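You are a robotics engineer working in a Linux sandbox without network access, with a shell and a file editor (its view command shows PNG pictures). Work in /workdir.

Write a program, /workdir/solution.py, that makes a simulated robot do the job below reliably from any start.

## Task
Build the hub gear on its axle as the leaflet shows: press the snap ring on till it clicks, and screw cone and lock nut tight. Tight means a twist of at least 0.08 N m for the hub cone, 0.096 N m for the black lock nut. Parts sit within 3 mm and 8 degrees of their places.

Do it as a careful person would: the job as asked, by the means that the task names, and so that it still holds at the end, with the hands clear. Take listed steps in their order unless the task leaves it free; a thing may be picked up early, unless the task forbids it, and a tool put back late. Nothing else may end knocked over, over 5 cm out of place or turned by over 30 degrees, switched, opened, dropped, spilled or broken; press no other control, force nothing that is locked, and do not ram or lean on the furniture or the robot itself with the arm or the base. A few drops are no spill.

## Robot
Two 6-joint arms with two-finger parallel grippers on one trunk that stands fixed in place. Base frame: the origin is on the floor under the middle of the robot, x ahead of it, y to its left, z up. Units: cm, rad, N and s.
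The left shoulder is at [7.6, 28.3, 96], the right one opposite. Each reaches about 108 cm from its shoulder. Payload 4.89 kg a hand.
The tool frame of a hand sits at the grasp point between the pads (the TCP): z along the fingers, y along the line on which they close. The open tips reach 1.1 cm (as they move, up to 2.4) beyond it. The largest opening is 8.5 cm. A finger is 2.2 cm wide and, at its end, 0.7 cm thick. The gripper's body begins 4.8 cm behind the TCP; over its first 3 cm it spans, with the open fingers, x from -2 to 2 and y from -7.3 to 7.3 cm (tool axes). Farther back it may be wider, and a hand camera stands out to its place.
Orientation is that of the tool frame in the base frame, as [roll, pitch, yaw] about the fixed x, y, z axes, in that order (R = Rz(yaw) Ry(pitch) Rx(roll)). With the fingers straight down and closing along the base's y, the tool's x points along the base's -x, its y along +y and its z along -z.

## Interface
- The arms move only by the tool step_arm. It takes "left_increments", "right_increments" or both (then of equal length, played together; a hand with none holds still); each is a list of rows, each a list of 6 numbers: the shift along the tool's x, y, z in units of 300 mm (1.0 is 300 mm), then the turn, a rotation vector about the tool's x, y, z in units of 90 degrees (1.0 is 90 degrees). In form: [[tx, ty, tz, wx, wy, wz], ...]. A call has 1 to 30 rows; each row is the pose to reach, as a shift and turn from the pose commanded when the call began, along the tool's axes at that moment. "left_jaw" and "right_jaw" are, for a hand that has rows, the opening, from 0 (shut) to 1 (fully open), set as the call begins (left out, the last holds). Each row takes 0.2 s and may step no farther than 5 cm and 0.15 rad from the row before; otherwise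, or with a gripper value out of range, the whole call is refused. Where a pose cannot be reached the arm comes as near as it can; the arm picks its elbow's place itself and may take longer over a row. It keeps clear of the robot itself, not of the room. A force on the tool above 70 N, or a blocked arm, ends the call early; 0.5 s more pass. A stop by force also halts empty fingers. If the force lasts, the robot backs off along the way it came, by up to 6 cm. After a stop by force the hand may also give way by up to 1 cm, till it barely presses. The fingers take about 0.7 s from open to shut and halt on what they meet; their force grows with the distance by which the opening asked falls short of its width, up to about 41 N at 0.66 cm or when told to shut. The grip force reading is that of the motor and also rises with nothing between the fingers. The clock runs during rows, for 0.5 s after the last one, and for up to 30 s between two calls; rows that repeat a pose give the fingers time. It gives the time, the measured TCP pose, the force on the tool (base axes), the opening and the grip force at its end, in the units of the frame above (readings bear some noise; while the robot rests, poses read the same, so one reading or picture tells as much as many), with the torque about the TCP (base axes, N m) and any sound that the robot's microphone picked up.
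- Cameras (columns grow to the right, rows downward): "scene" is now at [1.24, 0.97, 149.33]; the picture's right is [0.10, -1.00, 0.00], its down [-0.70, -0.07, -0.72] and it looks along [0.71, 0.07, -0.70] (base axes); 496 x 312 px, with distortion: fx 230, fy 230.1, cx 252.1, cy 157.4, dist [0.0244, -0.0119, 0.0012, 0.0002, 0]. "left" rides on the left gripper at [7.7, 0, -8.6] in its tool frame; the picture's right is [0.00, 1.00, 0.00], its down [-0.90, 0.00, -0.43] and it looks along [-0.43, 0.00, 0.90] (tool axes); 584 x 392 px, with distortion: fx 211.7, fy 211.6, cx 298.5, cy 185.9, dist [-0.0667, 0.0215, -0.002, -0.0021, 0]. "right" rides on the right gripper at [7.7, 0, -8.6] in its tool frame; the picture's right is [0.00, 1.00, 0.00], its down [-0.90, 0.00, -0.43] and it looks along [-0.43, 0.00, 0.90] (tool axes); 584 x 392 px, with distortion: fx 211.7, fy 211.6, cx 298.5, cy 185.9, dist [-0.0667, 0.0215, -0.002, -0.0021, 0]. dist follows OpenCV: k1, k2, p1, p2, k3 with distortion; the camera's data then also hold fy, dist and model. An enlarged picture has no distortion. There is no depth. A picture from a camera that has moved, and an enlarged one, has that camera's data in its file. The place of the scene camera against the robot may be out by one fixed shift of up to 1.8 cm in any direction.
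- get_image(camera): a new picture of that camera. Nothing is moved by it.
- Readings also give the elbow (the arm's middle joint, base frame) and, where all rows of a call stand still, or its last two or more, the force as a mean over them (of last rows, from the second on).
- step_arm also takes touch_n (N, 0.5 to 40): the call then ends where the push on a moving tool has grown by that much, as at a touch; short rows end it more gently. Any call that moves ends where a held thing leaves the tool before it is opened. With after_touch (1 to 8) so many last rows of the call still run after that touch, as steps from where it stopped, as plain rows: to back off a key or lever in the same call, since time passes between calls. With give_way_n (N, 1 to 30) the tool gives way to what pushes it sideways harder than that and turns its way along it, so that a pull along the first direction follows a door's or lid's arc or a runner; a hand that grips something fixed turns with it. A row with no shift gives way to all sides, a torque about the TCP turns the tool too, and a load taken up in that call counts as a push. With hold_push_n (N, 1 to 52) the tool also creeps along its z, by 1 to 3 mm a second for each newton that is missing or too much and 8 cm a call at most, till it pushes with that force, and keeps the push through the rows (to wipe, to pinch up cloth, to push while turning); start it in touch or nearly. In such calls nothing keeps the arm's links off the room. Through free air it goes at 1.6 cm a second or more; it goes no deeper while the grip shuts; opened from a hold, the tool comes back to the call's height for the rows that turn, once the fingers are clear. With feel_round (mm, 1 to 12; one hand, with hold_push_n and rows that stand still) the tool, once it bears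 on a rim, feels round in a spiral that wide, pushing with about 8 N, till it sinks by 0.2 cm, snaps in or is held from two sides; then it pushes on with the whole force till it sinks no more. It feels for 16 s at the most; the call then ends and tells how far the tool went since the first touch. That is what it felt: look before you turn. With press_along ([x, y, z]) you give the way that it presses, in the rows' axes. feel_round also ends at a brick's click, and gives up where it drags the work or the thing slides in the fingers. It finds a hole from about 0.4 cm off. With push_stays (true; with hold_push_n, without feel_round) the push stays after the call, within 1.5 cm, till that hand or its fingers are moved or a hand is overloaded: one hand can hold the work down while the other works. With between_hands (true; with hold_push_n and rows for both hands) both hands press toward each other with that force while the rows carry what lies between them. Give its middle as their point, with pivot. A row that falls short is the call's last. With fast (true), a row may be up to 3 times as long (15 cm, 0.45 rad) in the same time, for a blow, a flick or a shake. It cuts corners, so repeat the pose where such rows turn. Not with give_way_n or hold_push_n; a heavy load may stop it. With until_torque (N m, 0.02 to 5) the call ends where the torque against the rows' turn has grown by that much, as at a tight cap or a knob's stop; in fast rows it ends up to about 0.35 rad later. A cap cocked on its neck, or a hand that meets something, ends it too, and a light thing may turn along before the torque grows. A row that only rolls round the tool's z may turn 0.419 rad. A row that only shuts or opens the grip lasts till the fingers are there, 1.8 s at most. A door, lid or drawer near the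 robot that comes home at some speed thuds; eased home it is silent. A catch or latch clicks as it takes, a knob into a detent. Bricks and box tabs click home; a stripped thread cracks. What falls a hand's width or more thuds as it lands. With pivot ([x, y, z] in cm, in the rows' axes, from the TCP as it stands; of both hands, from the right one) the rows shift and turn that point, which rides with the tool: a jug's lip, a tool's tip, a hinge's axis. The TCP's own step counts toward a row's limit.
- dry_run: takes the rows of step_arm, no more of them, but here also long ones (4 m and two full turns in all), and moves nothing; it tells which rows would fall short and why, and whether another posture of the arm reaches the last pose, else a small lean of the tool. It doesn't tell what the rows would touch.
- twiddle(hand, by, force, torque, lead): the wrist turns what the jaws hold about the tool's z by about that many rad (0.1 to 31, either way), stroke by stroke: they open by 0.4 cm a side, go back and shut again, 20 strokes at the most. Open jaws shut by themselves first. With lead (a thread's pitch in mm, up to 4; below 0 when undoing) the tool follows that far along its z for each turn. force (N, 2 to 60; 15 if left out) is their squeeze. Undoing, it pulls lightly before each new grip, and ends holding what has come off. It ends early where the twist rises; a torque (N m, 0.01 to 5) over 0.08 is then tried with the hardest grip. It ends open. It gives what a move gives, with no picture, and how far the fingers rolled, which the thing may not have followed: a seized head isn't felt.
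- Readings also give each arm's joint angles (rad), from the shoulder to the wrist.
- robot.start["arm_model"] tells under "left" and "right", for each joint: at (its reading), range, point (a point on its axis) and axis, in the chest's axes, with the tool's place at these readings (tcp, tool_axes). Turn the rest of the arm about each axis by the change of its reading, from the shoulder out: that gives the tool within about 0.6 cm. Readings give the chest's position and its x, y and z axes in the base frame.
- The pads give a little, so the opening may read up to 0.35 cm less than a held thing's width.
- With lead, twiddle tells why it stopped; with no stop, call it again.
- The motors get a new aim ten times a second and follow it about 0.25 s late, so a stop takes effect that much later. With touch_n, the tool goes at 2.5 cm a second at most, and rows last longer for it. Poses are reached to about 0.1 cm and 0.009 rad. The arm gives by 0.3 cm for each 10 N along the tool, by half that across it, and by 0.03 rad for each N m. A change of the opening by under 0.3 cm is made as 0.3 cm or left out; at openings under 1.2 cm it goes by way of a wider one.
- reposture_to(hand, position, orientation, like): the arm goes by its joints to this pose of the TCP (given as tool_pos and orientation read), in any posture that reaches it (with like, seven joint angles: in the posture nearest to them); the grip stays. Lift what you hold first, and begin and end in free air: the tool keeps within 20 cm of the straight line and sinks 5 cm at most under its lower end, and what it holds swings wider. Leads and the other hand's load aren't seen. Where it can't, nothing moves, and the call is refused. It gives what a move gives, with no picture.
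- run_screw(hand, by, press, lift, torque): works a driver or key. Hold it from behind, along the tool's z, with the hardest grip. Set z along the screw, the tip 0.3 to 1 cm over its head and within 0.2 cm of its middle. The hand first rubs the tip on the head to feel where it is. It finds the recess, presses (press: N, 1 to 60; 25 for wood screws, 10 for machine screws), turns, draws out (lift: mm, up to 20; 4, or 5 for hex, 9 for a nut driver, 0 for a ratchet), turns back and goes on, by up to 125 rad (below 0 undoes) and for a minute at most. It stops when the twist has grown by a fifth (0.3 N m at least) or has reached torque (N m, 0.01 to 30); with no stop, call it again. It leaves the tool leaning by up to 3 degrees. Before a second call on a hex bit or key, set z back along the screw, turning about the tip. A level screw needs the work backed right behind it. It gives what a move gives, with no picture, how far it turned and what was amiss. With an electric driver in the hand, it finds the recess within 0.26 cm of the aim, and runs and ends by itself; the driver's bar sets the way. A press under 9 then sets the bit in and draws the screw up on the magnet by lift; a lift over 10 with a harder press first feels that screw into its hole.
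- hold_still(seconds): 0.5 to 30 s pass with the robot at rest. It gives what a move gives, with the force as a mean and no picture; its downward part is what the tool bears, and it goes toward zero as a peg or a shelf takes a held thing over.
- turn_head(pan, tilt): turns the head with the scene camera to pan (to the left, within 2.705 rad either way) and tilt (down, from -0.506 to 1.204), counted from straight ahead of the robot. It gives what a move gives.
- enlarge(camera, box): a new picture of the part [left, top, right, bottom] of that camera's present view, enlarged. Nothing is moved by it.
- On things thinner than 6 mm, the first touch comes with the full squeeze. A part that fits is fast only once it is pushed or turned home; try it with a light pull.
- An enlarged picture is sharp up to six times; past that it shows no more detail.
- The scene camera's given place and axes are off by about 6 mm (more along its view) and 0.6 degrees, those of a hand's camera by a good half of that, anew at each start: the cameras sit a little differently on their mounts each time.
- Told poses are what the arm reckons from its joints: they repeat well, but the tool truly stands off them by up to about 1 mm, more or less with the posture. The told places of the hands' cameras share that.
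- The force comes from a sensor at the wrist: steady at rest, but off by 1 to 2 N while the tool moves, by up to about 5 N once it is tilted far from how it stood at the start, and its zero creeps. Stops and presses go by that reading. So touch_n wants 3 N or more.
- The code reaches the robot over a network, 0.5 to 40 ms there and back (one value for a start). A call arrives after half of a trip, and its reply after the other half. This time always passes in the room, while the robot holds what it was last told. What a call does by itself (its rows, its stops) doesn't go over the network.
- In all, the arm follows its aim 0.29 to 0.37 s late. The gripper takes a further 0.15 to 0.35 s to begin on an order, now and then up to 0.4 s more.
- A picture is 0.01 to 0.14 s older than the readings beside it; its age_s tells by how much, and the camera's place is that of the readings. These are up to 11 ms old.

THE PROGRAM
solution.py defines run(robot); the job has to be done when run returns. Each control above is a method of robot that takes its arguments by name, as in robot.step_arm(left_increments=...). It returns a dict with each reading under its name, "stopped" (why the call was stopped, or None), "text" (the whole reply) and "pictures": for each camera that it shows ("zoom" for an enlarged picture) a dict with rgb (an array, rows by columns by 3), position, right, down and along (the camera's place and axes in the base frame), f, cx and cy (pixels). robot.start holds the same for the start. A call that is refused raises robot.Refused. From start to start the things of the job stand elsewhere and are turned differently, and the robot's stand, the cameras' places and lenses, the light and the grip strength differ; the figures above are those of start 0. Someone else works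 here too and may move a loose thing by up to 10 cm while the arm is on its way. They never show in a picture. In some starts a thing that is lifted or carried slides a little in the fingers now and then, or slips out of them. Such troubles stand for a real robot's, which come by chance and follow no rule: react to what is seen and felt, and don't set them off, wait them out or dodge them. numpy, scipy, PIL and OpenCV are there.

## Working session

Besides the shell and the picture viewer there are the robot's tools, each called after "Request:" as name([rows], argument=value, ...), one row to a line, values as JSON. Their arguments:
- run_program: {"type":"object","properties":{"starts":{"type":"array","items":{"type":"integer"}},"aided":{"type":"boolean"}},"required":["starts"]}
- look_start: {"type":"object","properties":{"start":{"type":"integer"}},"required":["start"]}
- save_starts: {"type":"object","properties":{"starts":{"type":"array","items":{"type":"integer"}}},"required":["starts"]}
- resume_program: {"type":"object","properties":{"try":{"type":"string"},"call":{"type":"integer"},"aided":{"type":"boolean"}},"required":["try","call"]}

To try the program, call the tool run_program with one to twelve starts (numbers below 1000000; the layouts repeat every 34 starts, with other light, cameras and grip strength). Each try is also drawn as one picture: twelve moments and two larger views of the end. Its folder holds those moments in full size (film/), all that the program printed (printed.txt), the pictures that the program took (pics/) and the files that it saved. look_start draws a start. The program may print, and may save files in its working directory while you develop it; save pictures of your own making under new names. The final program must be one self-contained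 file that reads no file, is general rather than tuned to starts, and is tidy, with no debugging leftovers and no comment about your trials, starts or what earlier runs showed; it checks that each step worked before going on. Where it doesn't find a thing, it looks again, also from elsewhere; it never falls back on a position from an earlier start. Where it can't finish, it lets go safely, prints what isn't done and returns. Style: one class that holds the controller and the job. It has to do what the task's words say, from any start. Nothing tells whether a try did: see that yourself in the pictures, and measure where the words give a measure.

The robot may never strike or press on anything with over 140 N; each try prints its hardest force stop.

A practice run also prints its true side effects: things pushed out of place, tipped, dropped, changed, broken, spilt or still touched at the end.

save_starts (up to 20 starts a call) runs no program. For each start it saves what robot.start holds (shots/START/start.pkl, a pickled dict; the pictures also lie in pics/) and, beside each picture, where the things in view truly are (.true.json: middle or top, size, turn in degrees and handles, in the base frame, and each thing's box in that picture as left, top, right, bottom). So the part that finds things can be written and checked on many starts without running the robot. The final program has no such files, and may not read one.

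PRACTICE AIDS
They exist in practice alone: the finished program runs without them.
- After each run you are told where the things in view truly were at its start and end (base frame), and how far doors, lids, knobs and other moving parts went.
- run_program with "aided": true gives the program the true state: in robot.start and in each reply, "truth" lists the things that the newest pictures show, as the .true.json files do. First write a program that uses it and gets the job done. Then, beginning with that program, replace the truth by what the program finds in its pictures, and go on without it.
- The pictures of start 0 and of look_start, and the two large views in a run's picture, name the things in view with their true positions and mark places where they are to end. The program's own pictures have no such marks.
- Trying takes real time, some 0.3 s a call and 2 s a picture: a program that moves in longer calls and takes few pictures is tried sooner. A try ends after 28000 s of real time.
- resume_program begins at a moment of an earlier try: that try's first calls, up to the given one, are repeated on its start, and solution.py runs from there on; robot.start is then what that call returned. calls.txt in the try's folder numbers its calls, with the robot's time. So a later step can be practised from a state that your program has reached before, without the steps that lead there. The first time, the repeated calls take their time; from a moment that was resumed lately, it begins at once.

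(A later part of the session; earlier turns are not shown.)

```bash
cd /workdir && cat src/d_vision.py src/e_hand.py
```

```text
# ---------------------------------------------------------------- pictures

def find_edges(rgb, blur=1.0):
    """Sub-pixel edge points of a picture and the angles of their normals."""
    image = cv2.GaussianBlur(np.sqrt(rgb.astype(np.float32) + 10), (0, 0), blur)
    gx, gy = (cv2.Scharr(image, cv2.CV_32F, *order) / 32 for order in ((1, 0), (0, 1)))
    xx, yy, xy = (gx * gx).sum(2), (gy * gy).sum(2), (gx * gy).sum(2)
    angle = 0.5 * np.arctan2(2 * xy, xx - yy)
    strength = np.sqrt(np.hypot(xx - yy, 2 * xy))
    v, u = np.indices(strength.shape, dtype=np.float32)
    du, dv = np.cos(angle), np.sin(angle)
    far_back, back, on, far_on = (
        cv2.remap(strength, u + k * du, v + k * dv, cv2.INTER_LINEAR, borderMode=cv2.BORDER_REPLICATE)
        for k in (-3, -1, 1, 3))
    grain = max(1.4 * np.percentile(strength, 30), 0.02)
    ridge = (strength > back) & (strength >= on) & (strength > 2.0 * grain + np.minimum(far_back, far_on))
    _, labels, stats, _ = cv2.connectedComponentsWithStats(ridge.astype(np.uint8))
    ridge &= (stats[labels, cv2.CC_STAT_AREA] >= 8) | (strength > 7 * grain)
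    step = 0.5 * (back - on)[ridge] / (back + on - 2 * strength)[ridge]
    return np.column_stack([u[ridge] + step * du[ridge], v[ridge] + step * dv[ridge]]), angle[ridge]


def make_view(picture, fix, offset):
    """A picture without distortion, with its edges and its camera's told and corrected pose."""
    rgb = np.ascontiguousarray(picture["rgb"], np.uint8)
    f, cx, cy = picture["f"], picture["cx"], picture["cy"]
    if picture.get("dist") is not None:
        lens = np.array([[f, 0, cx], [0, picture.get("fy", f), cy], [0, 0, 1]])
        ideal = np.array([[f, 0, cx], [0, f, cy], [0, 0, 1]])
        maps = cv2.initUndistortRectifyMap(lens, np.array(picture["dist"], float), None, ideal,
                                           rgb.shape[1::-1], cv2.CV_32FC1)
        rgb = cv2.remap(rgb, *maps, cv2.INTER_CUBIC, borderMode=cv2.BORDER_REPLICATE)
    told = shifted(told_camera(picture), offset)
    points, angles = find_edges(rgb)
    return Record(rgb=rgb, f=f, centre=np.array([cx, cy]) - 0.5, size=np.array(rgb.shape[1::-1]), told=told,
                  camera=told @ fix, points=points, angles=angles, blind=np.zeros(rgb.shape[:2], np.uint8),
                  screens=[], trees={}, maps={})


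def told_camera(picture):
    axes = np.column_stack([picture["right"], picture["down"], picture["along"]])
    return pose(picture["position"], Rotation.from_matrix(axes).as_rotvec())


def pixels(view, points):
    """Where points given in the camera's frame lie in the picture."""
    return view.f * points[..., :2] / np.maximum(points[..., 2:], 0.3) + view.centre


def project(view, points):
    return pixels(view, apply(inverse(view.camera), points))


def on_plane(view, uv, z):
    """The points at height z that lie at these pixels."""
    flat = (np.asarray(uv, float) - view.centre) / view.f
    rays = flat @ view.camera[:3, :2].T + view.camera[:3, 2]
    return view.camera[:3, 3] + rays * (z - view.camera[2, 3]) / np.minimum(rays[..., 2:], -1e-3)


def in_sight(view, uv):
    inside = ((uv > 3) & (uv < view.size - 4)).all(-1)
    u, v = np.clip(np.rint(uv), 0, view.size - 1).astype(int).T
    return inside & (view.blind[v, u] == 0)


def outline(view, form, relative):
    """The edges of a shape at a pose in the camera's frame: points, pixels and their normals' angles."""
    rows = seen_edges(form, inverse(relative)[:3, 3])
    points = apply(relative, rows[:, :3])
    uv = pixels(view, points)
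    keep = in_sight(view, uv)
    for other, T in view.screens:
        into = inverse(T) @ view.camera
        keep &= ~hidden(other.tubes, apply(into, points), into[:3, 3])
    rows, uv = rows[keep], uv[keep]
    along = pixels(view, apply(relative, rows[:, :3] + 0.01 * rows[:, 3:])) - uv
    return rows[:, :3], uv, np.arctan2(along[:, 0], -along[:, 1])


def nearest_edges(view, uv, angles, reach):
    """For each pixel the nearest edge point that runs the same way, and whether one lies within reach."""
    def keyed(where, angle):
        return np.column_stack([where, around(1.3 * reach, 2 * angle)])

    if not len(uv) or not len(view.points):
        return uv, np.zeros(len(uv), bool)
    if reach not in view.trees:
        view.trees[reach] = cKDTree(keyed(view.points, view.angles))
    distance, index = view.trees[reach].query(keyed(uv, angles), distance_upper_bound=reach)
    found = np.isfinite(distance)
    return view.points[np.where(found, index, 0)], found


def edge_maps(view, cell):
    """Per direction, a coarse picture of how near an edge of that direction is."""
    if cell not in view.maps:
        width, height = view.size // cell + 2
        u, v = np.clip(np.rint(view.points / cell), 0, None).astype(int).T
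        maps = []
        for k in range(12):
            mine = np.abs(wrap(view.angles - k * np.pi / 12, np.pi)) < 0.3
            free = np.ones((height, width), np.uint8)
            free[v[mine], u[mine]] = 0
            near = np.exp(-0.4 * np.minimum(cv2.distanceTransform(free, cv2.DIST_L2, 3), 9) ** 2)
            maps.append(near - 0.7 * cv2.blur(near, (13, 13)))
        view.maps[cell] = np.array(maps)
    return view.maps[cell]


def all_round(angles, counts):
    """The sum of counts for edges at these angles, lessened as they run one way: a straight line counts nothing."""
    return np.sqrt(np.abs(counts.sum(-1) ** 2 - np.abs(counts @ np.exp(2j * angles)) ** 2))


def slide(view, form, T, span, cell=2, count=1):
    """Slides a shape's outline up to span pixels over a picture; gives the best (score, pose) pairs."""
    _, uv, angles = outline(view, form, inverse(view.camera) @ T)
    if len(uv) < 10:
        return []
    chosen = np.linspace(0, len(uv) - 1, min(len(uv), 120)).astype(int)
    maps, n = edge_maps(view, cell), int(span / cell) + 1
    sums = np.zeros((12, 2 * n + 1, 2 * n + 1), np.float32)
    directions = np.rint(angles[chosen] * 12 / np.pi).astype(int) % 12
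    for (u, v), k in zip(np.rint(uv[chosen] / cell).astype(int).tolist(), directions.tolist()):
        patch = maps[k, max(v - n, 0):v + n + 1, max(u - n, 0):u + n + 1]
        top, left = max(n - v, 0), max(n - u, 0)
        sums[k, top:top + patch.shape[0], left:left + patch.shape[1]] += patch
    total = all_round(np.arange(12) * np.pi / 12, np.maximum(sums, 0).transpose(1, 2, 0))
    middle = apply(T, [0, 0, form.height / 2])
    found = []
    for _ in range(count):
        v, u = np.unravel_index(total.argmax(), total.shape)
        there = on_plane(view, project(view, middle) + cell * np.array([u - n, v - n]), middle[2])
        found.append((total[v, u] / len(chosen), shifted(T, there - middle)))
        total[max(v - 2, 0):v + 3, max(u - 2, 0):u + 3] = -np.inf
    return found


def fit(sightings, slack, reaches=(5, 5, 3, 3, 2, 2, 1.5, 1.5)):
    """Finds the numbers x that lay outlines on edges.

    sightings(x) lists (view, shape, pose in the camera's frame); slack is how far each x may well be from 0.
    """
    slack = np.asarray(slack, float)
    x, free = np.zeros(len(slack)), np.flatnonzero(slack)
    for reach in reaches:
        nudged = [sightings(x + 1e-4 * np.eye(len(x))[i]) for i in free]
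        normal, pull = np.diag(slack[free] ** -2.0), -x[free] / slack[free] ** 2
        for k, (view, form, relative) in enumerate(sightings(x)):
            points, uv, angles = outline(view, form, relative)
            edge, found = nearest_edges(view, uv, angles, reach)
            points, uv, across = points[found], uv[found], around(1, angles[found])
            miss = ((edge[found] - uv) * across).sum(1)
            slope = np.column_stack([((pixels(view, apply(other[k][2], points)) - uv) * across).sum(1) / 1e-4
                                     for other in nudged])
            weight = 0.3 / (1 + (miss / (0.35 * reach)) ** 2) / reach
            normal += slope.T @ (slope * weight[:, None])
            pull += slope.T @ (miss * weight)
        x[free] += np.linalg.solve(normal, pull)
    return x


def match(sightings):
    """The share of the outlines that lies on edges."""
    matched = whole = 0.0
    for view, form, relative in sightings:
        _, uv, angles = outline(view, form, relative)
        matched += all_round(angles, nearest_edges(view, uv, angles, 1.5)[1])
        whole += all_round(angles, np.ones(len(angles)))
    return matched / max(whole, 20)


def ranked(found):
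    return sorted(found, key=lambda pair: -pair[0])


def best(found):
    return ranked(found)[0]


def nudge(T, x, height=0.0):
    """A pose shifted by x[:3] and turned by x[3:] about the point at this height on its own z."""
    middle = apply(T, [0, 0, height])
    return pose(middle + x[:3], x[3:6]) @ shifted(T, -middle)


def settle(views, form, T, slack, **options):
    """Refines a part's pose in some views; gives (match, pose)."""
    def sightings(x):
        return [(view, form, inverse(view.camera) @ nudge(T, x, form.height / 2)) for view in views]

    x = fit(sightings, slack, **options)
    return match(sightings(x)), nudge(T, x, form.height / 2)


def locate(views, form, guess, slack, span=0.4):
    """Finds a shape within span of a guessed pose; gives (match, pose)."""
    scale = views[0].f / apply(inverse(views[0].camera), guess[:3, 3])[2]
    cell = int(np.clip(scale / 22, 2, 5))
    starts = [guess] + [T for _, T in slide(views[0], form, guess, span * scale, cell, count=2)]
    reaches = (2.5 * cell, 2.5 * cell, 1.5 * cell, 1.5 * cell, cell, cell, 2, 1.5)
    return best(settle(views, form, T, slack, reaches=reaches) for T in starts)


# ---------------------------------------------------------------- the hand and its surroundings

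PAD = 1.1
OPEN = 8.5
SMALL_LEANS = np.radians([0, 2, 4, 7, 10, 14, 19, 25])
CORNERS = np.array([[x, y, z] for x in (-1, 1) for y in (-1, 1) for z in (-1, 1)], float)


def tip_reach(opening):
    """How far the fingertips stand beyond the TCP."""
    return np.sqrt(5.75 ** 2 - (opening / 2 - 0.57) ** 2) - 3.32


def facing(heading, lean=0.0):
    """The hand pointing down, its fingers leaning toward heading; at heading 0 the camera is on the -x side."""
    return pose(turn=[0, 0, heading]) @ pose(turn=[0, np.pi - lean, 0])


def block(x0, x1, y0, y1, z0, z1):
    return pose([(x0 + x1) / 2, (y0 + y1) / 2, (z0 + z1) / 2]), np.abs([x1 - x0, y1 - y0, z1 - z0]) / 2


def finger_blocks(opening):
    """The fingers and their links as boxes (pose, half sizes) in the tool frame."""
    y, tip = opening / 2, tip_reach(opening)
    blocks = []
    for s in (-1, 1):
        root, end = np.array([0, s * 1.32, -7.76]), np.array([0, s * (y + 0.75), tip - 4.45])
        link = pose((root + end) / 2, [np.arctan2(root[1] - end[1], end[2] - root[2]), 0, 0])
        blocks += [block(-PAD, PAD, s * y, s * (y + 0.75), tip - 3.75, tip),
                   block(-0.8, 0.8, s * (y + 0.7), s * (y + 1.4), tip - 3.75, tip - 1.2),
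                   block(-1.4, 1.4, s * (y + 0.2), s * (y + 2.2), tip - 5.2, tip - 3.7),
                   block(-1.4, 1.4, s * (y + 1.5), s * (y + 3.2), tip - 8.0, tip - 4.4),
                   block(-1.4, 1.4, s * 2.5, s * max(y + 3.3, 5.2), -10.0, tip - 7.5),
                   (link, np.array([1.95, 0.6, 3.4]))]
    return blocks + [block(-2.0, 2.0, -3.8, 3.8, -8.5, -6.2)]


HAND_BLOCKS = [block(-3.8, 3.8, -4.0, 4.0, -30.0, -8.3), block(-5.9, -3.0, -2.6, 2.6, -12.5, -7.7),
               block(6.1, 9.9, -2.6, 2.6, -12.0, -7.6), block(3.5, 6.5, -1.5, 1.5, -13.0, -9.7)]


def packed(blocks):
    """Boxes as arrays for quick distance checks."""
    return Record(into=np.array([inverse(T) for T, _ in blocks]), half=np.array([half for _, half in blocks]),
                  corners=np.vstack([apply(T, CORNERS * half) for T, half in blocks]))


def gap_to(boxes, points):
    """The smallest distance between boxes and points; below 0 where they overlap."""
    if not len(points):
        return np.inf
    beyond = np.abs(boxes.into[:, :3, :3] @ points.T + boxes.into[:, :3, 3:]) - boxes.half[..., None]
    return beyond.max(1).min()


def within(points, area, margin=0.0):
    x, y = points[..., 0], points[..., 1]
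    return (x > area[0] - margin) & (x < area[1] + margin) & (y > area[2] - margin) & (y < area[3] + margin)


def ground(points, margin=0.0):
    """The height of board or bench under points, in the board's frame."""
    raised = within(points, BOARD_AREA, margin) | within(points, OTHER_BOARD_AREA, margin)
    return np.where(raised, 0.0, -BOARD_THICKNESS)


def grid(x0, x1, y0, y1, step):
    x, y = np.meshgrid(np.linspace(x0, x1, int((x1 - x0) / step) + 2), np.linspace(y0, y1, int((y1 - y0) / step) + 2))
    return np.column_stack([x.ravel(), y.ravel()])


def easel_points(y0, y1):
    """Points on a leaning leaflet and the two sides of its prop."""
    x, z = grid(9, 26, -1, 25, 1.5).T
    sides = [np.column_stack([x, np.full(len(x), y), z])[x > 8.8 + 0.55 * z] for y in (y0, y1)]
    return np.vstack([on_leaflet(grid(0, 31.5, y0, y1, 1.2)) - [0.2, 0, 0], *sides])


PEG_POINTS = hull_points([tube(0, p.peg[0], 0, p.peg[1], p.home[:2, 3]) for p in PARTS])
FOOT_POINTS = np.vstack([hull_points([tube(0, 1.5, 2.2, 3.5), tube(0, 1.1, 3.5, 4.2), tube(0, 0.8, 2.2, 3.5, (2, 0))]),
                         *(level(grid(-4.1, 4.1, -4.1, 4.1, 0.7), z) for z in (0, 1.1, 2.2))])
LEAFLET_POINTS = easel_points(-21.6, 21.6)
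OTHER_LEAFLET_POINTS = easel_points(-66.0, -36.5)
OTHER_KIT_POINTS = np.vstack([level(grid(-12, 6, -60, -39.5, 1.5), z) for z in (0, 2.5)])


def cover(mask, view, points):
    """Marks in a mask what a convex thing with these points covers of a view."""
    uv = np.clip(project(view, points), -2e4, 2e4)
    cv2.fillConvexPoly(mask, cv2.convexHull(uv.astype(np.int32)), 1)


def blind_fingers(view, tool, opening):
    """Marks where the hand's own fingers cover a picture."""
    view.blind[:] = 0
    view.hand = tool, opening
    for T, half in finger_blocks(opening):
        cover(view.blind, view, apply(tool @ T, CORNERS * (half + 0.04)))


# ---------------------------------------------------------------- finding loose parts

CELL = 0.15
CELLS = np.dstack(np.meshgrid(np.arange(BENCH_AREA[0] - 3, BENCH_AREA[1], CELL),
                              np.arange(BENCH_AREA[2], BENCH_AREA[3] + 3, CELL), indexing="ij"))


def unlike_wood(views, board, known):
    """A map over CELLS: 1 where the tint is not that of board or bench, 0 where it is, nan where nothing shows.

    known lists the points of things that are left out."""
    floor = ground(CELLS)
    points = apply(board, np.dstack([CELLS, floor + 0.5]))
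    total, weight = np.zeros(floor.shape), np.zeros(floor.shape)
    for view in views:
        mask = view.blind.copy()
        for thing in known:
            cover(mask, view, thing)
        u, v = np.moveaxis(project(view, points).astype(np.float32), 2, 0)
        seen = cv2.remap(1 - cv2.dilate(mask, np.ones((9, 9), np.uint8)), u, v, cv2.INTER_NEAREST) > 0
        seen &= within(CELLS, BENCH_AREA, -0.3)
        logs = np.log(cv2.GaussianBlur(view.rgb.astype(np.float32), (0, 0), 2) + 4)
        tint = cv2.remap(logs - logs.mean(2, keepdims=True), u, v, cv2.INTER_LINEAR)
        woods = [np.median(tint[kind], axis=0) for kind in (seen & (floor == 0), seen & (floor < 0)) if kind.sum() > 300]
        if woods:
            odd = np.min([np.linalg.norm(tint[seen] - wood, axis=1) for wood in woods], axis=0)
            steep = unit(view.camera[:3, 3] - points[seen])[:, 2] ** 8
            total[seen] += steep * np.clip(odd / 0.08 - 0.6, 0, 1)
            weight[seen] += steep
    return total / np.where(weight > 0, weight, np.nan)


def spots_in(chart, radius, count):
    """Where on such a map a thing of this radius may lie, the likeliest first."""
    def mean_within(inner, outer):
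        n = int(outer / CELL)
        distance = CELL * np.hypot(*np.mgrid[-n:n + 1, -n:n + 1])
        kernel = ((distance >= inner) & (distance <= outer)).astype(float)
        shown = cv2.filter2D(np.isfinite(chart).astype(float), -1, kernel)
        return cv2.filter2D(np.nan_to_num(chart), -1, kernel) / np.maximum(shown, 0.7 * kernel.sum())

    score, spots = mean_within(0.4 * radius, radius + 0.1) - 0.6 * mean_within(radius + 0.4, radius + 1.2), []
    while len(spots) < count and score.max() > 0.12:
        spots.append(CELLS[np.unravel_index(score.argmax(), score.shape)])
        score[np.linalg.norm(CELLS - spots[-1], axis=2) < 1.6 * radius + 0.4] = 0
    return spots


def set_down(form, T):
    """A pose in the board's frame, raised or lowered till the part rests on board or bench."""
    points = apply(T, form.hull)
    return shifted(T, UP * (ground(points, -0.15) - points[:, 2]).max())


def attitudes(form):
    """Ways in which a part may be turned, coarsely."""
    spins = {1: 4, 4: 5, 6: 3}.get(form.fold, 1)
    for tilt, count in ((0, 1), (18, 8), (38, 12), (62, 12), (90, 16), (120, 12), (150, 8), (180, 1)):
        for x, y in around(np.radians(tilt), np.arange(count) * 2 * np.pi / count):
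            for k in range(spins):
                yield pose(turn=[x, y, 0]) @ pose([0, 0, -form.height / 2], UP * 2 * np.pi * k / spins / max(form.fold, 1))


def recognise(views, board, form, spot, span=1.3):
    """Tries a shape in all attitudes at a spot on the board; gives (match, pose)."""
    def worth(found):
        shown = sum(len(outline(view, form, inverse(view.camera) @ found[1])[0]) for view in views)
        return (found[0] - 0.02 * lean_of(found[1])) * shown ** 0.35

    point = apply(board, [*spot, ground(spot) + 0.6])
    rim = point + level(around(form.radius, np.arange(12) * np.pi / 6), 0)
    shares = [(in_sight(view, project(view, rim)).mean() * unit(view.camera[:3, 3] - point)[2], view) for view in views]
    views = [view for share, view in ranked(shares)[:4] if share > 0.4]
    if not views:
        return 0.0, pose(point)
    eye = views[0].camera[:3, 3]
    scale = views[0].f / apply(inverse(views[0].camera), point)[2]
    cell, hits = int(np.clip(scale / 12, 2, 6)), []
    for turn in attitudes(form):
        for score, T in slide(views[0], form, board @ set_down(form, shifted(turn, [*spot, 0])), span * scale, cell):
            ray = eye - apply(T, UP * form.height / 2)
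            rise = (board @ set_down(form, inverse(board) @ T) - T)[2, 3]
            hits.append((score - 0.02 * lean_of(T), shifted(T, ray * rise / ray[2])))
    slack = [1, 1, 0.4, 0.3, 0.3, 0.3]
    starts = ranked(hits)[:5] + ranked(hit for hit in hits if lean_of(hit[1]) < 0.8)[:4] + hits[:1]
    fits = [settle(views, form, settle(views[:1], form, T, slack, reaches=(3 * cell, 2 * cell, cell))[1], slack,
                   reaches=(5 * cell, 4 * cell, *WIDE)) for _, T in starts]
    score, T = max(fits, key=worth)
    standing = best(settle(views, form, board @ set_down(form, inverse(board) @ upright(start)), [1, 1, 0.1, 0, 0, 0.3],
                           reaches=(4 * cell, *WIDE)) for start in (T, hits[0][1]))
    return max((standing, (score - 0.04 - form.wire, T)), key=worth)


# ---------------------------------------------------------------- grips

def grips_leaning(part, lean):
    """Ways to hold a part across its y with the fingers leaning: (cost, pose of the tool in the part's frame)."""
    fingers, corner = packed(finger_blocks(part.width + 0.2)), np.sign(lean) * PAD
    usual = corner * min(abs(lean) / 0.7, 0.7)
    offsets = ((0, usual), (0.3, usual - 0.35), (0.5, usual + 0.35), (3, -0.3 * corner))
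    for (extra, offset), higher in product(offsets, (0, 0.12, 0.25, 0.5)):
        grip = pose(UP * (part.low + higher)) @ facing(0, lean) @ pose([-offset, 0, -tip_reach(part.width)])
        if (abs(offset) < 0.85 and (not higher or part.low + higher < part.shoulder - 0.3)
                and gap_to(fingers, apply(inverse(grip), part.form.hull)) > 0.02):
            yield extra + 3 * abs(lean) + 12 * max(lean - 0.15, 0) + 3 * higher, grip


def grips(part):
    """All ways to hold a part, the best first."""
    count = part.flats or 24
    leans = np.radians([0, 5, -5, 10, -10, 16, -16, 23, -23, 30, -30, 37, -37, 45, -45, -55])
    return sorted(((cost, pose(turn=UP * 2 * np.pi * k / count) @ grip) for lean in leans
                   for cost, grip in grips_leaning(part, lean) for k in range(count)), key=lambda way: way[0])
```

```bash
cd /workdir && cat src/f_motion.py src/g_sight.py
```

```text
# ---------------------------------------------------------------- the robot and the job

class HubBuilder:
    """Controls both arms and builds the hub. A step that did not work raises RuntimeError."""

    def __init__(self, robot):
        self.robot = robot
        self.reading = dict(robot.start)
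        self.arm = {hand: self.arm_sizes(robot.start["arm_model"][hand]) for hand in HANDS}
        self.fix = {camera: np.eye(4) for camera in (*HANDS, "scene")}
        self.offset = {camera: np.zeros(3) for camera in (*HANDS, "scene")}
        self.mount = {hand: inverse(self.tool(hand)) @ told_camera(robot.start["pictures"][hand]) for hand in HANDS}
        self.aim = {hand: self.tool(hand) for hand in HANDS}
        self.aim_weight = dict.fromkeys(HANDS, 1)
        self.board = self.stand = self.leaflet = None
        self.where = {}
        self.built = []
        self.held = dict.fromkeys(HANDS)
        self.parked = set()
        self.sounds = ""

    # ------------------------------------------------------------ arms

    def arm_sizes(self, model):
        points, axis = np.array(model["point"]), np.array(model["axis"][1])
        upper, lower = (np.linalg.norm(np.cross(points[b] - points[a], axis)) for a, b in ((1, 3), (3, 4)))
        wrist = abs((points[6] - points[5]) @ model["axis"][5])
        tool_z = np.array(model["tool_axes"])[2]
        length = (np.array(model["tcp"]) - points[5]) @ tool_z
        return Record(base=points[0] + self.reading["chest position"], span=upper + lower, wrist=wrist,
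                      side=(points[5] - points[0]) @ axis, tool=length, roll=model["range"][6][1])

    def posture(self, hand, T):
        """The reach that an arm has to spare at a pose, the roll of its last joint and its two wrist points."""
        arm, z = self.arm[hand], T[:3, 2]
        outer = T[:3, 3] - arm.tool * z - arm.base
        heading = np.arctan2(outer[1], outer[0]) - np.arcsin(arm.side / max(np.hypot(*outer[:2]), 20))
        s, c = np.sin(heading), np.cos(heading)
        link = unit([-z[2] * c, -z[2] * s, z[0] * c + z[1] * s])
        inner = outer - arm.wrist * link
        return Record(spare=arm.span - np.hypot(inner[0] * c + inner[1] * s, inner[2]),
                      roll=np.arctan2(link @ T[:3, 1], -link @ T[:3, 0]), outward=np.array([c, s, 0]),
                      wrists=arm.base + np.array([outer, inner]))

    def spare(self, hand, *poses):
        """The least reach to spare at these poses; below 0 if one cannot be taken."""
        postures = [self.posture(hand, T) for T in poses]
        return min(p.spare if abs(p.roll) < self.arm[hand].roll - 0.12 else -1.0 for p in postures)

    def tool(self, hand):
        return pose(self.reading[f"{hand}_tool_pos"] + self.offset[hand],
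                    Rotation.from_euler("xyz", self.reading[f"{hand}_orientation"]).as_rotvec())

    def opening(self, hand):
        return float(np.clip(self.reading[f"{hand}_gripper_width"], 0, OPEN))

    def force(self, hand):
        return np.array(self.reading[f"{hand}_contact_force"], float)

    def order(self, control, **arguments):
        try:
            reply = getattr(self.robot, control)(**arguments)
        except self.robot.Refused as refusal:
            raise RuntimeError(f"the robot refused a move: {refusal}") from refusal
        self.reading.update(reply)
        self.sounds += reply.get("heard", "")
        return reply

    def follow(self, hand, poses, jaw=None, **options):
        """Leads a hand through poses, one a row; gives the last reply."""
        self.parked.discard(hand)
        if jaw is not None:
            options[f"{hand}_jaw"] = float(np.clip(jaw / OPEN, 0, 1))
        for first in range(0, len(poses), 30):
            rows = [self.aim[hand], *poses[first:first + 30]]
            steps = [inverse(rows[0]) @ T for T in rows[1:]]
            options[f"{hand}_increments"] = [np.r_[T[:3, 3] / 30, turn_of(T) / (np.pi / 2)].tolist() for T in steps]
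            reply = self.order("step_arm", **options)
            self.track_aim(hand, rows, reply["stopped"], {"hold_push_n", "give_way_n"} & set(options))
            if reply["stopped"]:
                break
        return reply

    def track_aim(self, hand, rows, stopped, yielded):
        """Keeps track of the commanded pose, from which the next rows count. Each move ends a little off it."""
        tool, aim = self.tool(hand), rows[-1]
        if stopped and "row's line" in stopped:
            between = [blend(a, b, share) for a, b in zip(rows, rows[1:]) for share in np.linspace(0, 1, 20)]
            aim = min(between, key=lambda T: apart(T, tool))
        elif stopped or yielded or apart(aim, tool) > 0.3 + 0.04 * np.linalg.norm(self.force(hand)):
            aim, self.aim_weight[hand] = tool, 1
        elif apart(rows[0], aim) > 0.5 and np.linalg.norm(self.force(hand)) < 2.5:
            self.aim_weight[hand] = min(self.aim_weight[hand] + 1, 15)
            aim = blend(aim, tool, 1 / self.aim_weight[hand])
        self.aim[hand] = aim

    def line(self, hand, start, goal, step=3.0):
        """Poses from start to goal that end gently, keep within reach and roll the way the last joint can."""
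        rolls = [self.posture(hand, T).roll for T in (start, goal)]
        swing = np.cross(start[:3, 2], goal[:3, 2])
        swing = unit(swing) * np.arctan2(np.linalg.norm(swing), start[:3, 2] @ goal[:3, 2])
        shift = goal[:3, 3] - start[:3, 3]
        turning = np.linalg.norm(swing) + abs(rolls[1] - rolls[0]) + np.linalg.norm(shift[:2]) / 60
        count = int(1.25 * max(np.linalg.norm(shift) / step, turning / 0.13)) + 2
        speeds = np.minimum(1, np.minimum(np.arange(1, count + 1) / 2, np.arange(count, 0, -1) / 3))
        poses = []
        for share in np.cumsum(speeds)[:-1] / speeds.sum():
            T = placed(pose(turn=swing * share) @ start, start[:3, 3] + shift * share)
            here = self.posture(hand, T)
            T = shifted(T, here.outward * min(here.spare - 0.3, 0))
            poses.append(T @ pose(turn=[0, 0, rolls[0] + (rolls[1] - rolls[0]) * share - here.roll]))
        return poses + [goal]

    def move(self, hand, goal, step=3.0, **options):
        return self.follow(hand, self.line(hand, self.aim[hand], goal, step), **options)

    def set_jaw(self, hand, opening):
        self.follow(hand, [self.aim[hand]], jaw=opening)

    def things(self, without=None):
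        """The points of each thing whose place is known."""
        return [apply(self.stand, FOOT_POINTS), apply(self.stand, AXLE.hull),
                apply(self.board @ self.leaflet, LEAFLET_POINTS), apply(self.board, OTHER_LEAFLET_POINTS),
                apply(self.board, OTHER_KIT_POINTS),
                *(apply(T, PART[name].form.hull) for name, T in self.where.items() if name != without)]

    def obstacles(self, without=None, near=None):
        """Points on all that a hand must keep clear of, everywhere or while it works near a pose."""
        points = np.vstack([apply(self.board, PEG_POINTS), *self.things(without)])
        return points if near is None else points[np.hypot(*(points - near[:3, 3])[:, :2].T) < 30]

    def hand_boxes(self, *openings, load=None):
        blocks = [b for opening in openings for b in finger_blocks(opening)] + HAND_BLOCKS
        if load:
            radius, height = load.part.form.radius, load.part.form.height
            blocks.append((load.pose @ pose([0, 0, height / 2]), np.array([radius, radius, height / 2])))
        return packed(blocks)

    def clearance(self, T, boxes, points):
        """How far the hand at a pose is from the points and from board and bench."""
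        near = apply(inverse(T), points)
        near = near[((near > boxes.corners.min(0) - 3) & (near < boxes.corners.max(0) + 3)).all(1)]
        corners = apply(inverse(self.board) @ T, boxes.corners)
        return min(gap_to(boxes, near), (corners[:, 2] - ground(corners, 0.1)).min())

    def is_free(self, hand, poses, boxes, points, margin):
        for T in poses:
            wrists = self.posture(hand, T).wrists
            if (self.clearance(T, boxes, points) < margin
                    or np.linalg.norm(points[:, None] - wrists, axis=2).min() < 7.0):
                return False
        return True

    def travel(self, hand, goal, jaw=None):
        """Brings a hand to a pose through free air, by the lowest way that is clear."""
        self.park(HANDS[1 - HANDS.index(hand)])
        poses = self.route(hand, goal, jaw or self.opening(hand))
        reply = self.follow(hand, poses, jaw=jaw)
        if reply["stopped"] or np.linalg.norm(self.tool(hand)[:3, 3] - goal[:3, 3]) > 1.0:
            raise RuntimeError(f"the {hand} hand did not get where it was sent")

    def route(self, hand, goal, opening):
        """Rows to a goal that keep their distance from all things, also while the fingers move."""
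        start, points, load = self.aim[hand], self.obstacles(), self.held[hand]
        early = self.hand_boxes(*np.linspace(self.opening(hand), opening, 4), load=load)
        late = self.hand_boxes(opening, load=load)
        ends = [(T, self.clearance(T, boxes, points) - 0.1) for T, boxes in ((start, early), (goal, late))]
        routes = [[]]
        for height, line in ((0, None), (6, None), (10, None), (10, -3), (14, -3), (18, None), (19, -3), (23, -8)):
            a, b = (self.drawn_back(hand, T, max(height + self.board[2, 3], start[2, 3], goal[2, 3]), line)
                    for T in (start, goal))
            routes += [[b], [a], [a, b], [a, placed(a, b[:3, 3]), b], [a, placed(b, a[:3, 3]), b]]
        for margin, growth in ((1.5, 0.3), (0.6, 0.1)):
            for route in routes:
                stops = [start, *route, goal]
                poses = [T for a, b in zip(stops, stops[1:]) if apart(a, b) > 0.01 for T in self.line(hand, a, b)]
                if all(self.is_free(hand, [T], early if k < 9 else late, points,
                                    min(margin, *(gap + growth * np.linalg.norm((T - E)[:3, 3]) for E, gap in ends)))
                       for k, T in enumerate(poses)):
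                    return poses + [goal]
        raise RuntimeError(f"there is no free way for the {hand} hand")

    def drawn_back(self, hand, T, height, line=None):
        """A pose raised to a height, brought before a line on the board and into the arm's reach."""
        T = shifted(T, UP * (height - T[2, 3]))
        if line is not None:
            T = shifted(T, self.board[:3, 0] * min(line - apply(inverse(self.board), T[:3, 3])[0], 0))
        here = self.posture(hand, T)
        return shifted(T, here.outward * min(here.spare - 1.0, 0))

    def park(self, hand):
        """Takes a hand up and out to its own side."""
        if hand in self.parked:
            return
        start, side = self.aim[hand], np.sign(self.arm[hand].base[1])
        goal = placed(facing(0), self.arm[hand].base + [46, 6 * side, 10])
        stops = [start, self.drawn_back(hand, start, max(start[2, 3], goal[2, 3] - 9)), goal]
        self.follow(hand, [T for a, b in zip(stops, stops[1:]) for T in self.line(hand, a, b, 4.0)])
        self.parked.add(hand)

    # ------------------------------------------------------------ looking

    def camera_pose(self, hand, T):
        return T @ self.mount[hand] @ self.fix[hand]

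    def enlarged(self, camera, where, point, radius):
        """An enlarged view, by a camera at that pose, of what lies within radius of a point."""
        lens = self.robot.start["pictures"][camera]
        size = np.array(lens["rgb"].shape[1::-1], float)
        x, y, depth = apply(inverse(where), point)
        flat = np.array([x, y]) / depth
        half = size / 2 * np.clip(2 * lens["f"] * radius * (1 + 0.6 * flat @ flat) / depth / size[1], 1 / 6, 1)
        middle = lens["f"] * flat * (1 + lens["dist"][0] * min(flat @ flat, 1)) + [lens["cx"], lens["cy"]]
        middle = np.clip(middle, half, size - half)
        box = np.rint([*(middle - half), *(middle + half)]).astype(int).tolist()
        picture = self.order("enlarge", camera=camera, box=box)["pictures"]["zoom"]
        return make_view(picture, self.fix[camera], self.offset[camera])

    def look(self, hand, point, radius):
        view = self.enlarged(hand, self.camera_pose(hand, self.tool(hand)), point, radius)
        blind_fingers(view, self.tool(hand), self.opening(hand))
        return view

    def find_board(self):
        """Finds the board and its leaflet roughly, with the head's camera."""
        for pan in (self.reading["head pan, tilt"][0], 0.0, 0.35, -0.35):
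            self.order("turn_head", pan=pan, tilt=0.7)
            picture = self.order("get_image", camera="scene")["pictures"]["scene"]
            view = make_view(picture, self.fix["scene"], self.offset["scene"])
            hits = [hit for x, y in grid(55, 111, -56, 56, 14.1) for yaw in np.radians(np.arange(-33, 34, 3))
                    for hit in slide(view, BOARD, pose([x, y, BENCH_HEIGHT + BOARD_THICKNESS], UP * yaw), 20)]
            slack = [5, 5, 0, 0, 0, 0.1]
            board = best(settle([view], BOARD, T, slack, reaches=WIDE) for _, T in ranked(hits)[:12])[1]
            view = self.enlarged("scene", view.camera, apply(board, [6, 0, 8]), 30)
            score, self.board = settle([view], BOARD, board, slack, reaches=WIDE)
            leaflet = best(settle([view], LEAFLET, self.board @ pose([0, y, 0]), [2, 5, 0.5, 0, 0, 0.05], reaches=WIDE)
                           for y in range(-12, 13))[1]
            self.note("board", view, BOARD, self.board, score, (inverse(self.board) @ leaflet)[:3, 3])
            if score > 0.35:
                self.stand = self.board
                self.leaflet = inverse(self.board) @ leaflet
                self.leaflet[:3, 3] = min(self.leaflet[0, 3], 0), self.leaflet[1, 3], 0
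                return
        raise RuntimeError("the board with the kit is not in sight")

    def close_in(self, hand):
        """Corrects the board's pose by the parts on their pegs, seen from well above."""
        side = np.sign(self.arm[hand].base[1])
        for x, distance in ((-6, 34), (-9, 38), (-3, 31)):
            point = apply(self.board, [x, 19 * side, 0])
            self.view_from(hand, point, UP - 0.25 * self.board[:3, 0], distance, yaw_of(self.board))
            view = self.look(hand, point, 13)
            score, board = 0, self.board
            for span in (7, 2):
                score, board = best(locate([view], PEGGED, pose(point, UP * yaw) @ shifted(board, -point),
                                           [2, 2, 1, 0, 0, 0.05], span) for yaw in np.linspace(-0.06, 0.06, 7))
            self.note("close", view, PEGGED, board, score, (inverse(self.board) @ board)[:3, 3])
            if score > 0.4:
                self.board = self.stand = board
                return
        raise RuntimeError("the parts are not on their pegs")

    def map_bench(self):
        """Finds the board and sets both hand cameras by it; gives their views."""
        for hand in HANDS:
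            self.park(hand)
        self.find_board()
        self.close_in("right")
        views = self.survey("right")
        self.board = self.stand = self.calibrate("right", views)
        more = self.survey("left")
        self.offset["left"] = (self.board - self.calibrate("left", more))[:3, 3]
        self.aim["left"] = shifted(self.aim["left"], self.offset["left"])
        for view in more:
            view.camera = shifted(view.camera, self.offset["left"])
        return views + more

    def view_from(self, hand, point, toward, distance, heading=None, lean=None):
        """Moves an empty hand so that its camera sees a point from about that direction and distance."""
        points, boxes, now = self.obstacles(), self.hand_boxes(OPEN), self.tool(hand)
        roll = self.posture(hand, now).roll
        inward = unit((self.arm[hand].base - point) * [1, 1, 0])
        choices = []
        for turn in np.radians(np.arange(-180, 180, 20)):
            for tilt in (-0.4, -0.2, 0, 0.2, 0.4, 0.6):
                T = facing(turn, -tilt)
                camera = self.camera_pose(hand, T)
                for farther, aslant in ((0, 0), (4, 0), (0, 0.25), (9, 0), (4, 0.25), (4, 0.5), (9, 0.5), (14, 0.3)):
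                    direction = unit(unit(toward) + aslant * inward)
                    x, y, depth = -direction @ camera[:3, :3]
                    if abs(x) > 0.5 * depth or not -0.6 * depth < y < (0.3 * depth - 0.8 * abs(x)):
                        continue
                    goal = shifted(T, point + direction * (distance + farther) - camera[:3, 3])
                    wish = (abs(self.posture(hand, goal).roll - roll) if heading is None
                            else 6 * abs(wrap(turn - heading)))
                    wish += abs(tilt) if lean is None else 8 * abs(tilt + lean)
                    choices.append((wish + 0.3 * farther + 8 * aslant + abs(x), len(choices), goal))
        for _, _, goal in sorted(choices):
            if (self.spare(hand, goal) > 0.8 and goal[2, 3] > self.board[2, 3] + 6
                    and self.is_free(hand, [goal], boxes, points, 2.5)):
                return self.travel(hand, goal, jaw=OPEN)
        raise RuntimeError(f"the {hand} camera cannot get a view")

    def survey(self, hand):
        """Views of a hand's half of the board, some with the hand turned and leaning."""
        side, views, mounts = np.sign(self.arm[hand].base[1]), [], []
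        spots = [(x, y * side, 0, None) for k, y in enumerate((30, 18, 6)) for x in (-11.5, -1.5, 8.5)[::(-1) ** k]]
        spots += [(x, y * side, heading * side, lean) for x, y, heading, lean in (
            (-7, 12, -0.5, 0.3), (-8, 20, -1.5, 0), (-7, 14, 0, -0.4), (-8, 22, 1.2, 0.2), (-7, 13, 1.8, 0), (-7, 18, 2.6, -0.4))]
        for x, y, heading, lean in spots:
            point = apply(self.board, [x, y, 0])
            camera = self.camera_pose(hand, facing(heading, lean or 0))
            try:
                if lean is None:
                    self.view_from(hand, point, UP, 24, yaw_of(self.board))
                else:
                    self.view_from(hand, point, 0.15 * camera[:3, 1] - camera[:3, 2], 17, heading, lean)
            except RuntimeError:
                continue
            views.append(self.look(hand, point, 7))
            mounts.append(inverse(self.tool(hand)) @ views[-1].told)
        if views:
            mean = np.mean(mounts, axis=0)
            self.mount[hand] = pose(mean[:3, 3], turn_of(mean))
        return views

    def calibrate(self, hand, views):
        """Finds how a hand's camera sits on its mount, from the parts on their pegs; gives the board's pose."""
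        seen = []
        for view in views:
            for p in LANDMARKS:
                top = UP * p.form.height
                if in_sight(view, project(view, apply(self.board @ p.home, [top])))[0]:
                    score, T = locate([view], p.form, self.board @ p.home, [0.3, 0.3, 0.5, 0, 0, 0], 1.5)
                    if score > 0.45:
                        seen.append((view, apply(p.home, top), project(view, apply(T, top))))
        if len(seen) < 10:
            raise RuntimeError(f"the {hand} camera does not show the parts on their pegs")

        def board(x):
            return nudge(self.board, [*x[6:9], 0, 0, x[9]])

        def misses(x):
            rows = [pixels(view, apply(inverse(view.told @ pose(x[:3], x[3:6])) @ board(x), point)) - uv
                    for view, point, uv in seen]
            return np.r_[np.ravel(rows), x[:3] / 1.2, x[3:6] / 0.016,
                         (board(x)[2, 3] - BENCH_HEIGHT - BOARD_THICKNESS) / 0.15]

        result = least_squares(misses, np.zeros(10), loss="soft_l1")
        x = result.x
        self.log("calibrated", hand, x, len(seen), result.fun.std(), np.abs(result.fun).max())
        self.fix[hand] = pose(x[:3], x[3:6])
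        for view in views:
            view.camera = view.told @ self.fix[hand]
            blind_fingers(view, *view.hand)
        return board(x)


    # ------------------------------------------------------------ finding parts

    def nearest_hand(self, point):
        return min(HANDS, key=lambda hand: np.linalg.norm(point - self.arm[hand].base) + 5 * (hand in self.parked))

    def take_stock(self, views):
        """Notes where the parts lie; those that have left their pegs are told apart, the large ones first."""
        self.where = {p.name: self.board @ p.home for p in LANDMARKS}
        for names in (LOOSE[:4], LOOSE[4:]):
            chart = unlike_wood(views, self.board, self.things())
            options = [[recognise(views, self.board, form, spot) for spot in spots_in(chart, form.radius, 5)]
                       + [(0.2, None)] for form in (PART[name].form for name in names)]
            choices = [choice for choice in product(*options)
                       if all(np.linalg.norm((a - b)[:2, 3]) > 1.7
                              for a, b in combinations([T for _, T in choice if T is not None], 2))]
            choice = max(choices, key=lambda pairs: sum(score for score, _ in pairs))
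            self.where.update({name: T for name, (_, T) in zip(names, choice) if T is not None})
            for name, (score, T) in zip(names, choice): self.log("stock", name, score, T is not None and ((inverse(self.board) @ T)[:3, 3], np.degrees(lean_of(T))))

    def views_of(self, spots, directions, distance, radius):
        """Views of spots on the board from directions, both in its frame, as far as the arms can get them."""
        views = []
        for spot, direction in product(spots, directions):
            point = apply(self.board, [*spot, ground(spot) + 0.6])
            hand = self.nearest_hand(point)
            try:
                self.view_from(hand, point, self.board[:3, :3] @ direction, distance)
            except RuntimeError:
                continue
            views.append(self.look(hand, point, radius))
        return views

    def likely_spots(self, part, last):
        """Where to look for a part: where it was last seen, then round there, then all over the bench."""
        centre = apply(inverse(self.board) @ last, UP * part.form.height / 2)[:2]
        yield centre
        for spots in (centre + grid(-9, 9, -7, 7, 15), grid(-11, 9, -33, 29, 13)):
            spots = sorted(np.clip(spots, [-12, -36], [11, 30]), key=lambda spot: spot[1])
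            views = self.views_of(spots, [UP], 27, 9)
            found = spots_in(unlike_wood(views, self.board, self.things()), part.form.radius, 6)
            for score, spot in ranked((recognise(views, self.board, part.form, spot)[0], spot) for spot in found)[:3]:
                self.log("candidate", spot, score)
                if score > 0.18:
                    yield spot

    def find(self, part):
        """Looks closely at a part that lies on the bench, and searches for it if it is not where it was."""
        for spot in self.likely_spots(part, self.where.pop(part.name, self.board @ part.home)):
            directions = [[0.2, 0, 1], [-0.35, 0.5, 1], [-0.35, -0.5, 1]]
            views = self.views_of([spot], directions, 17, part.form.radius + 1.4)
            for view in views:
                view.screens = [(PART[name].form, T) for name, T in self.where.items()
                                if np.linalg.norm((inverse(self.board) @ T)[:2, 3] - spot) < 6]
            score, T = recognise(views, self.board, part.form, spot)
            for view in views: self.note("find " + part.name, view, part.form, T, score, (inverse(self.board) @ T)[:3, 3], np.degrees(lean_of(T)))
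            if score > 0.35 - part.form.wire:
                self.where[part.name] = T
                return
        raise RuntimeError(f"the {part.name} is not to be found")
```

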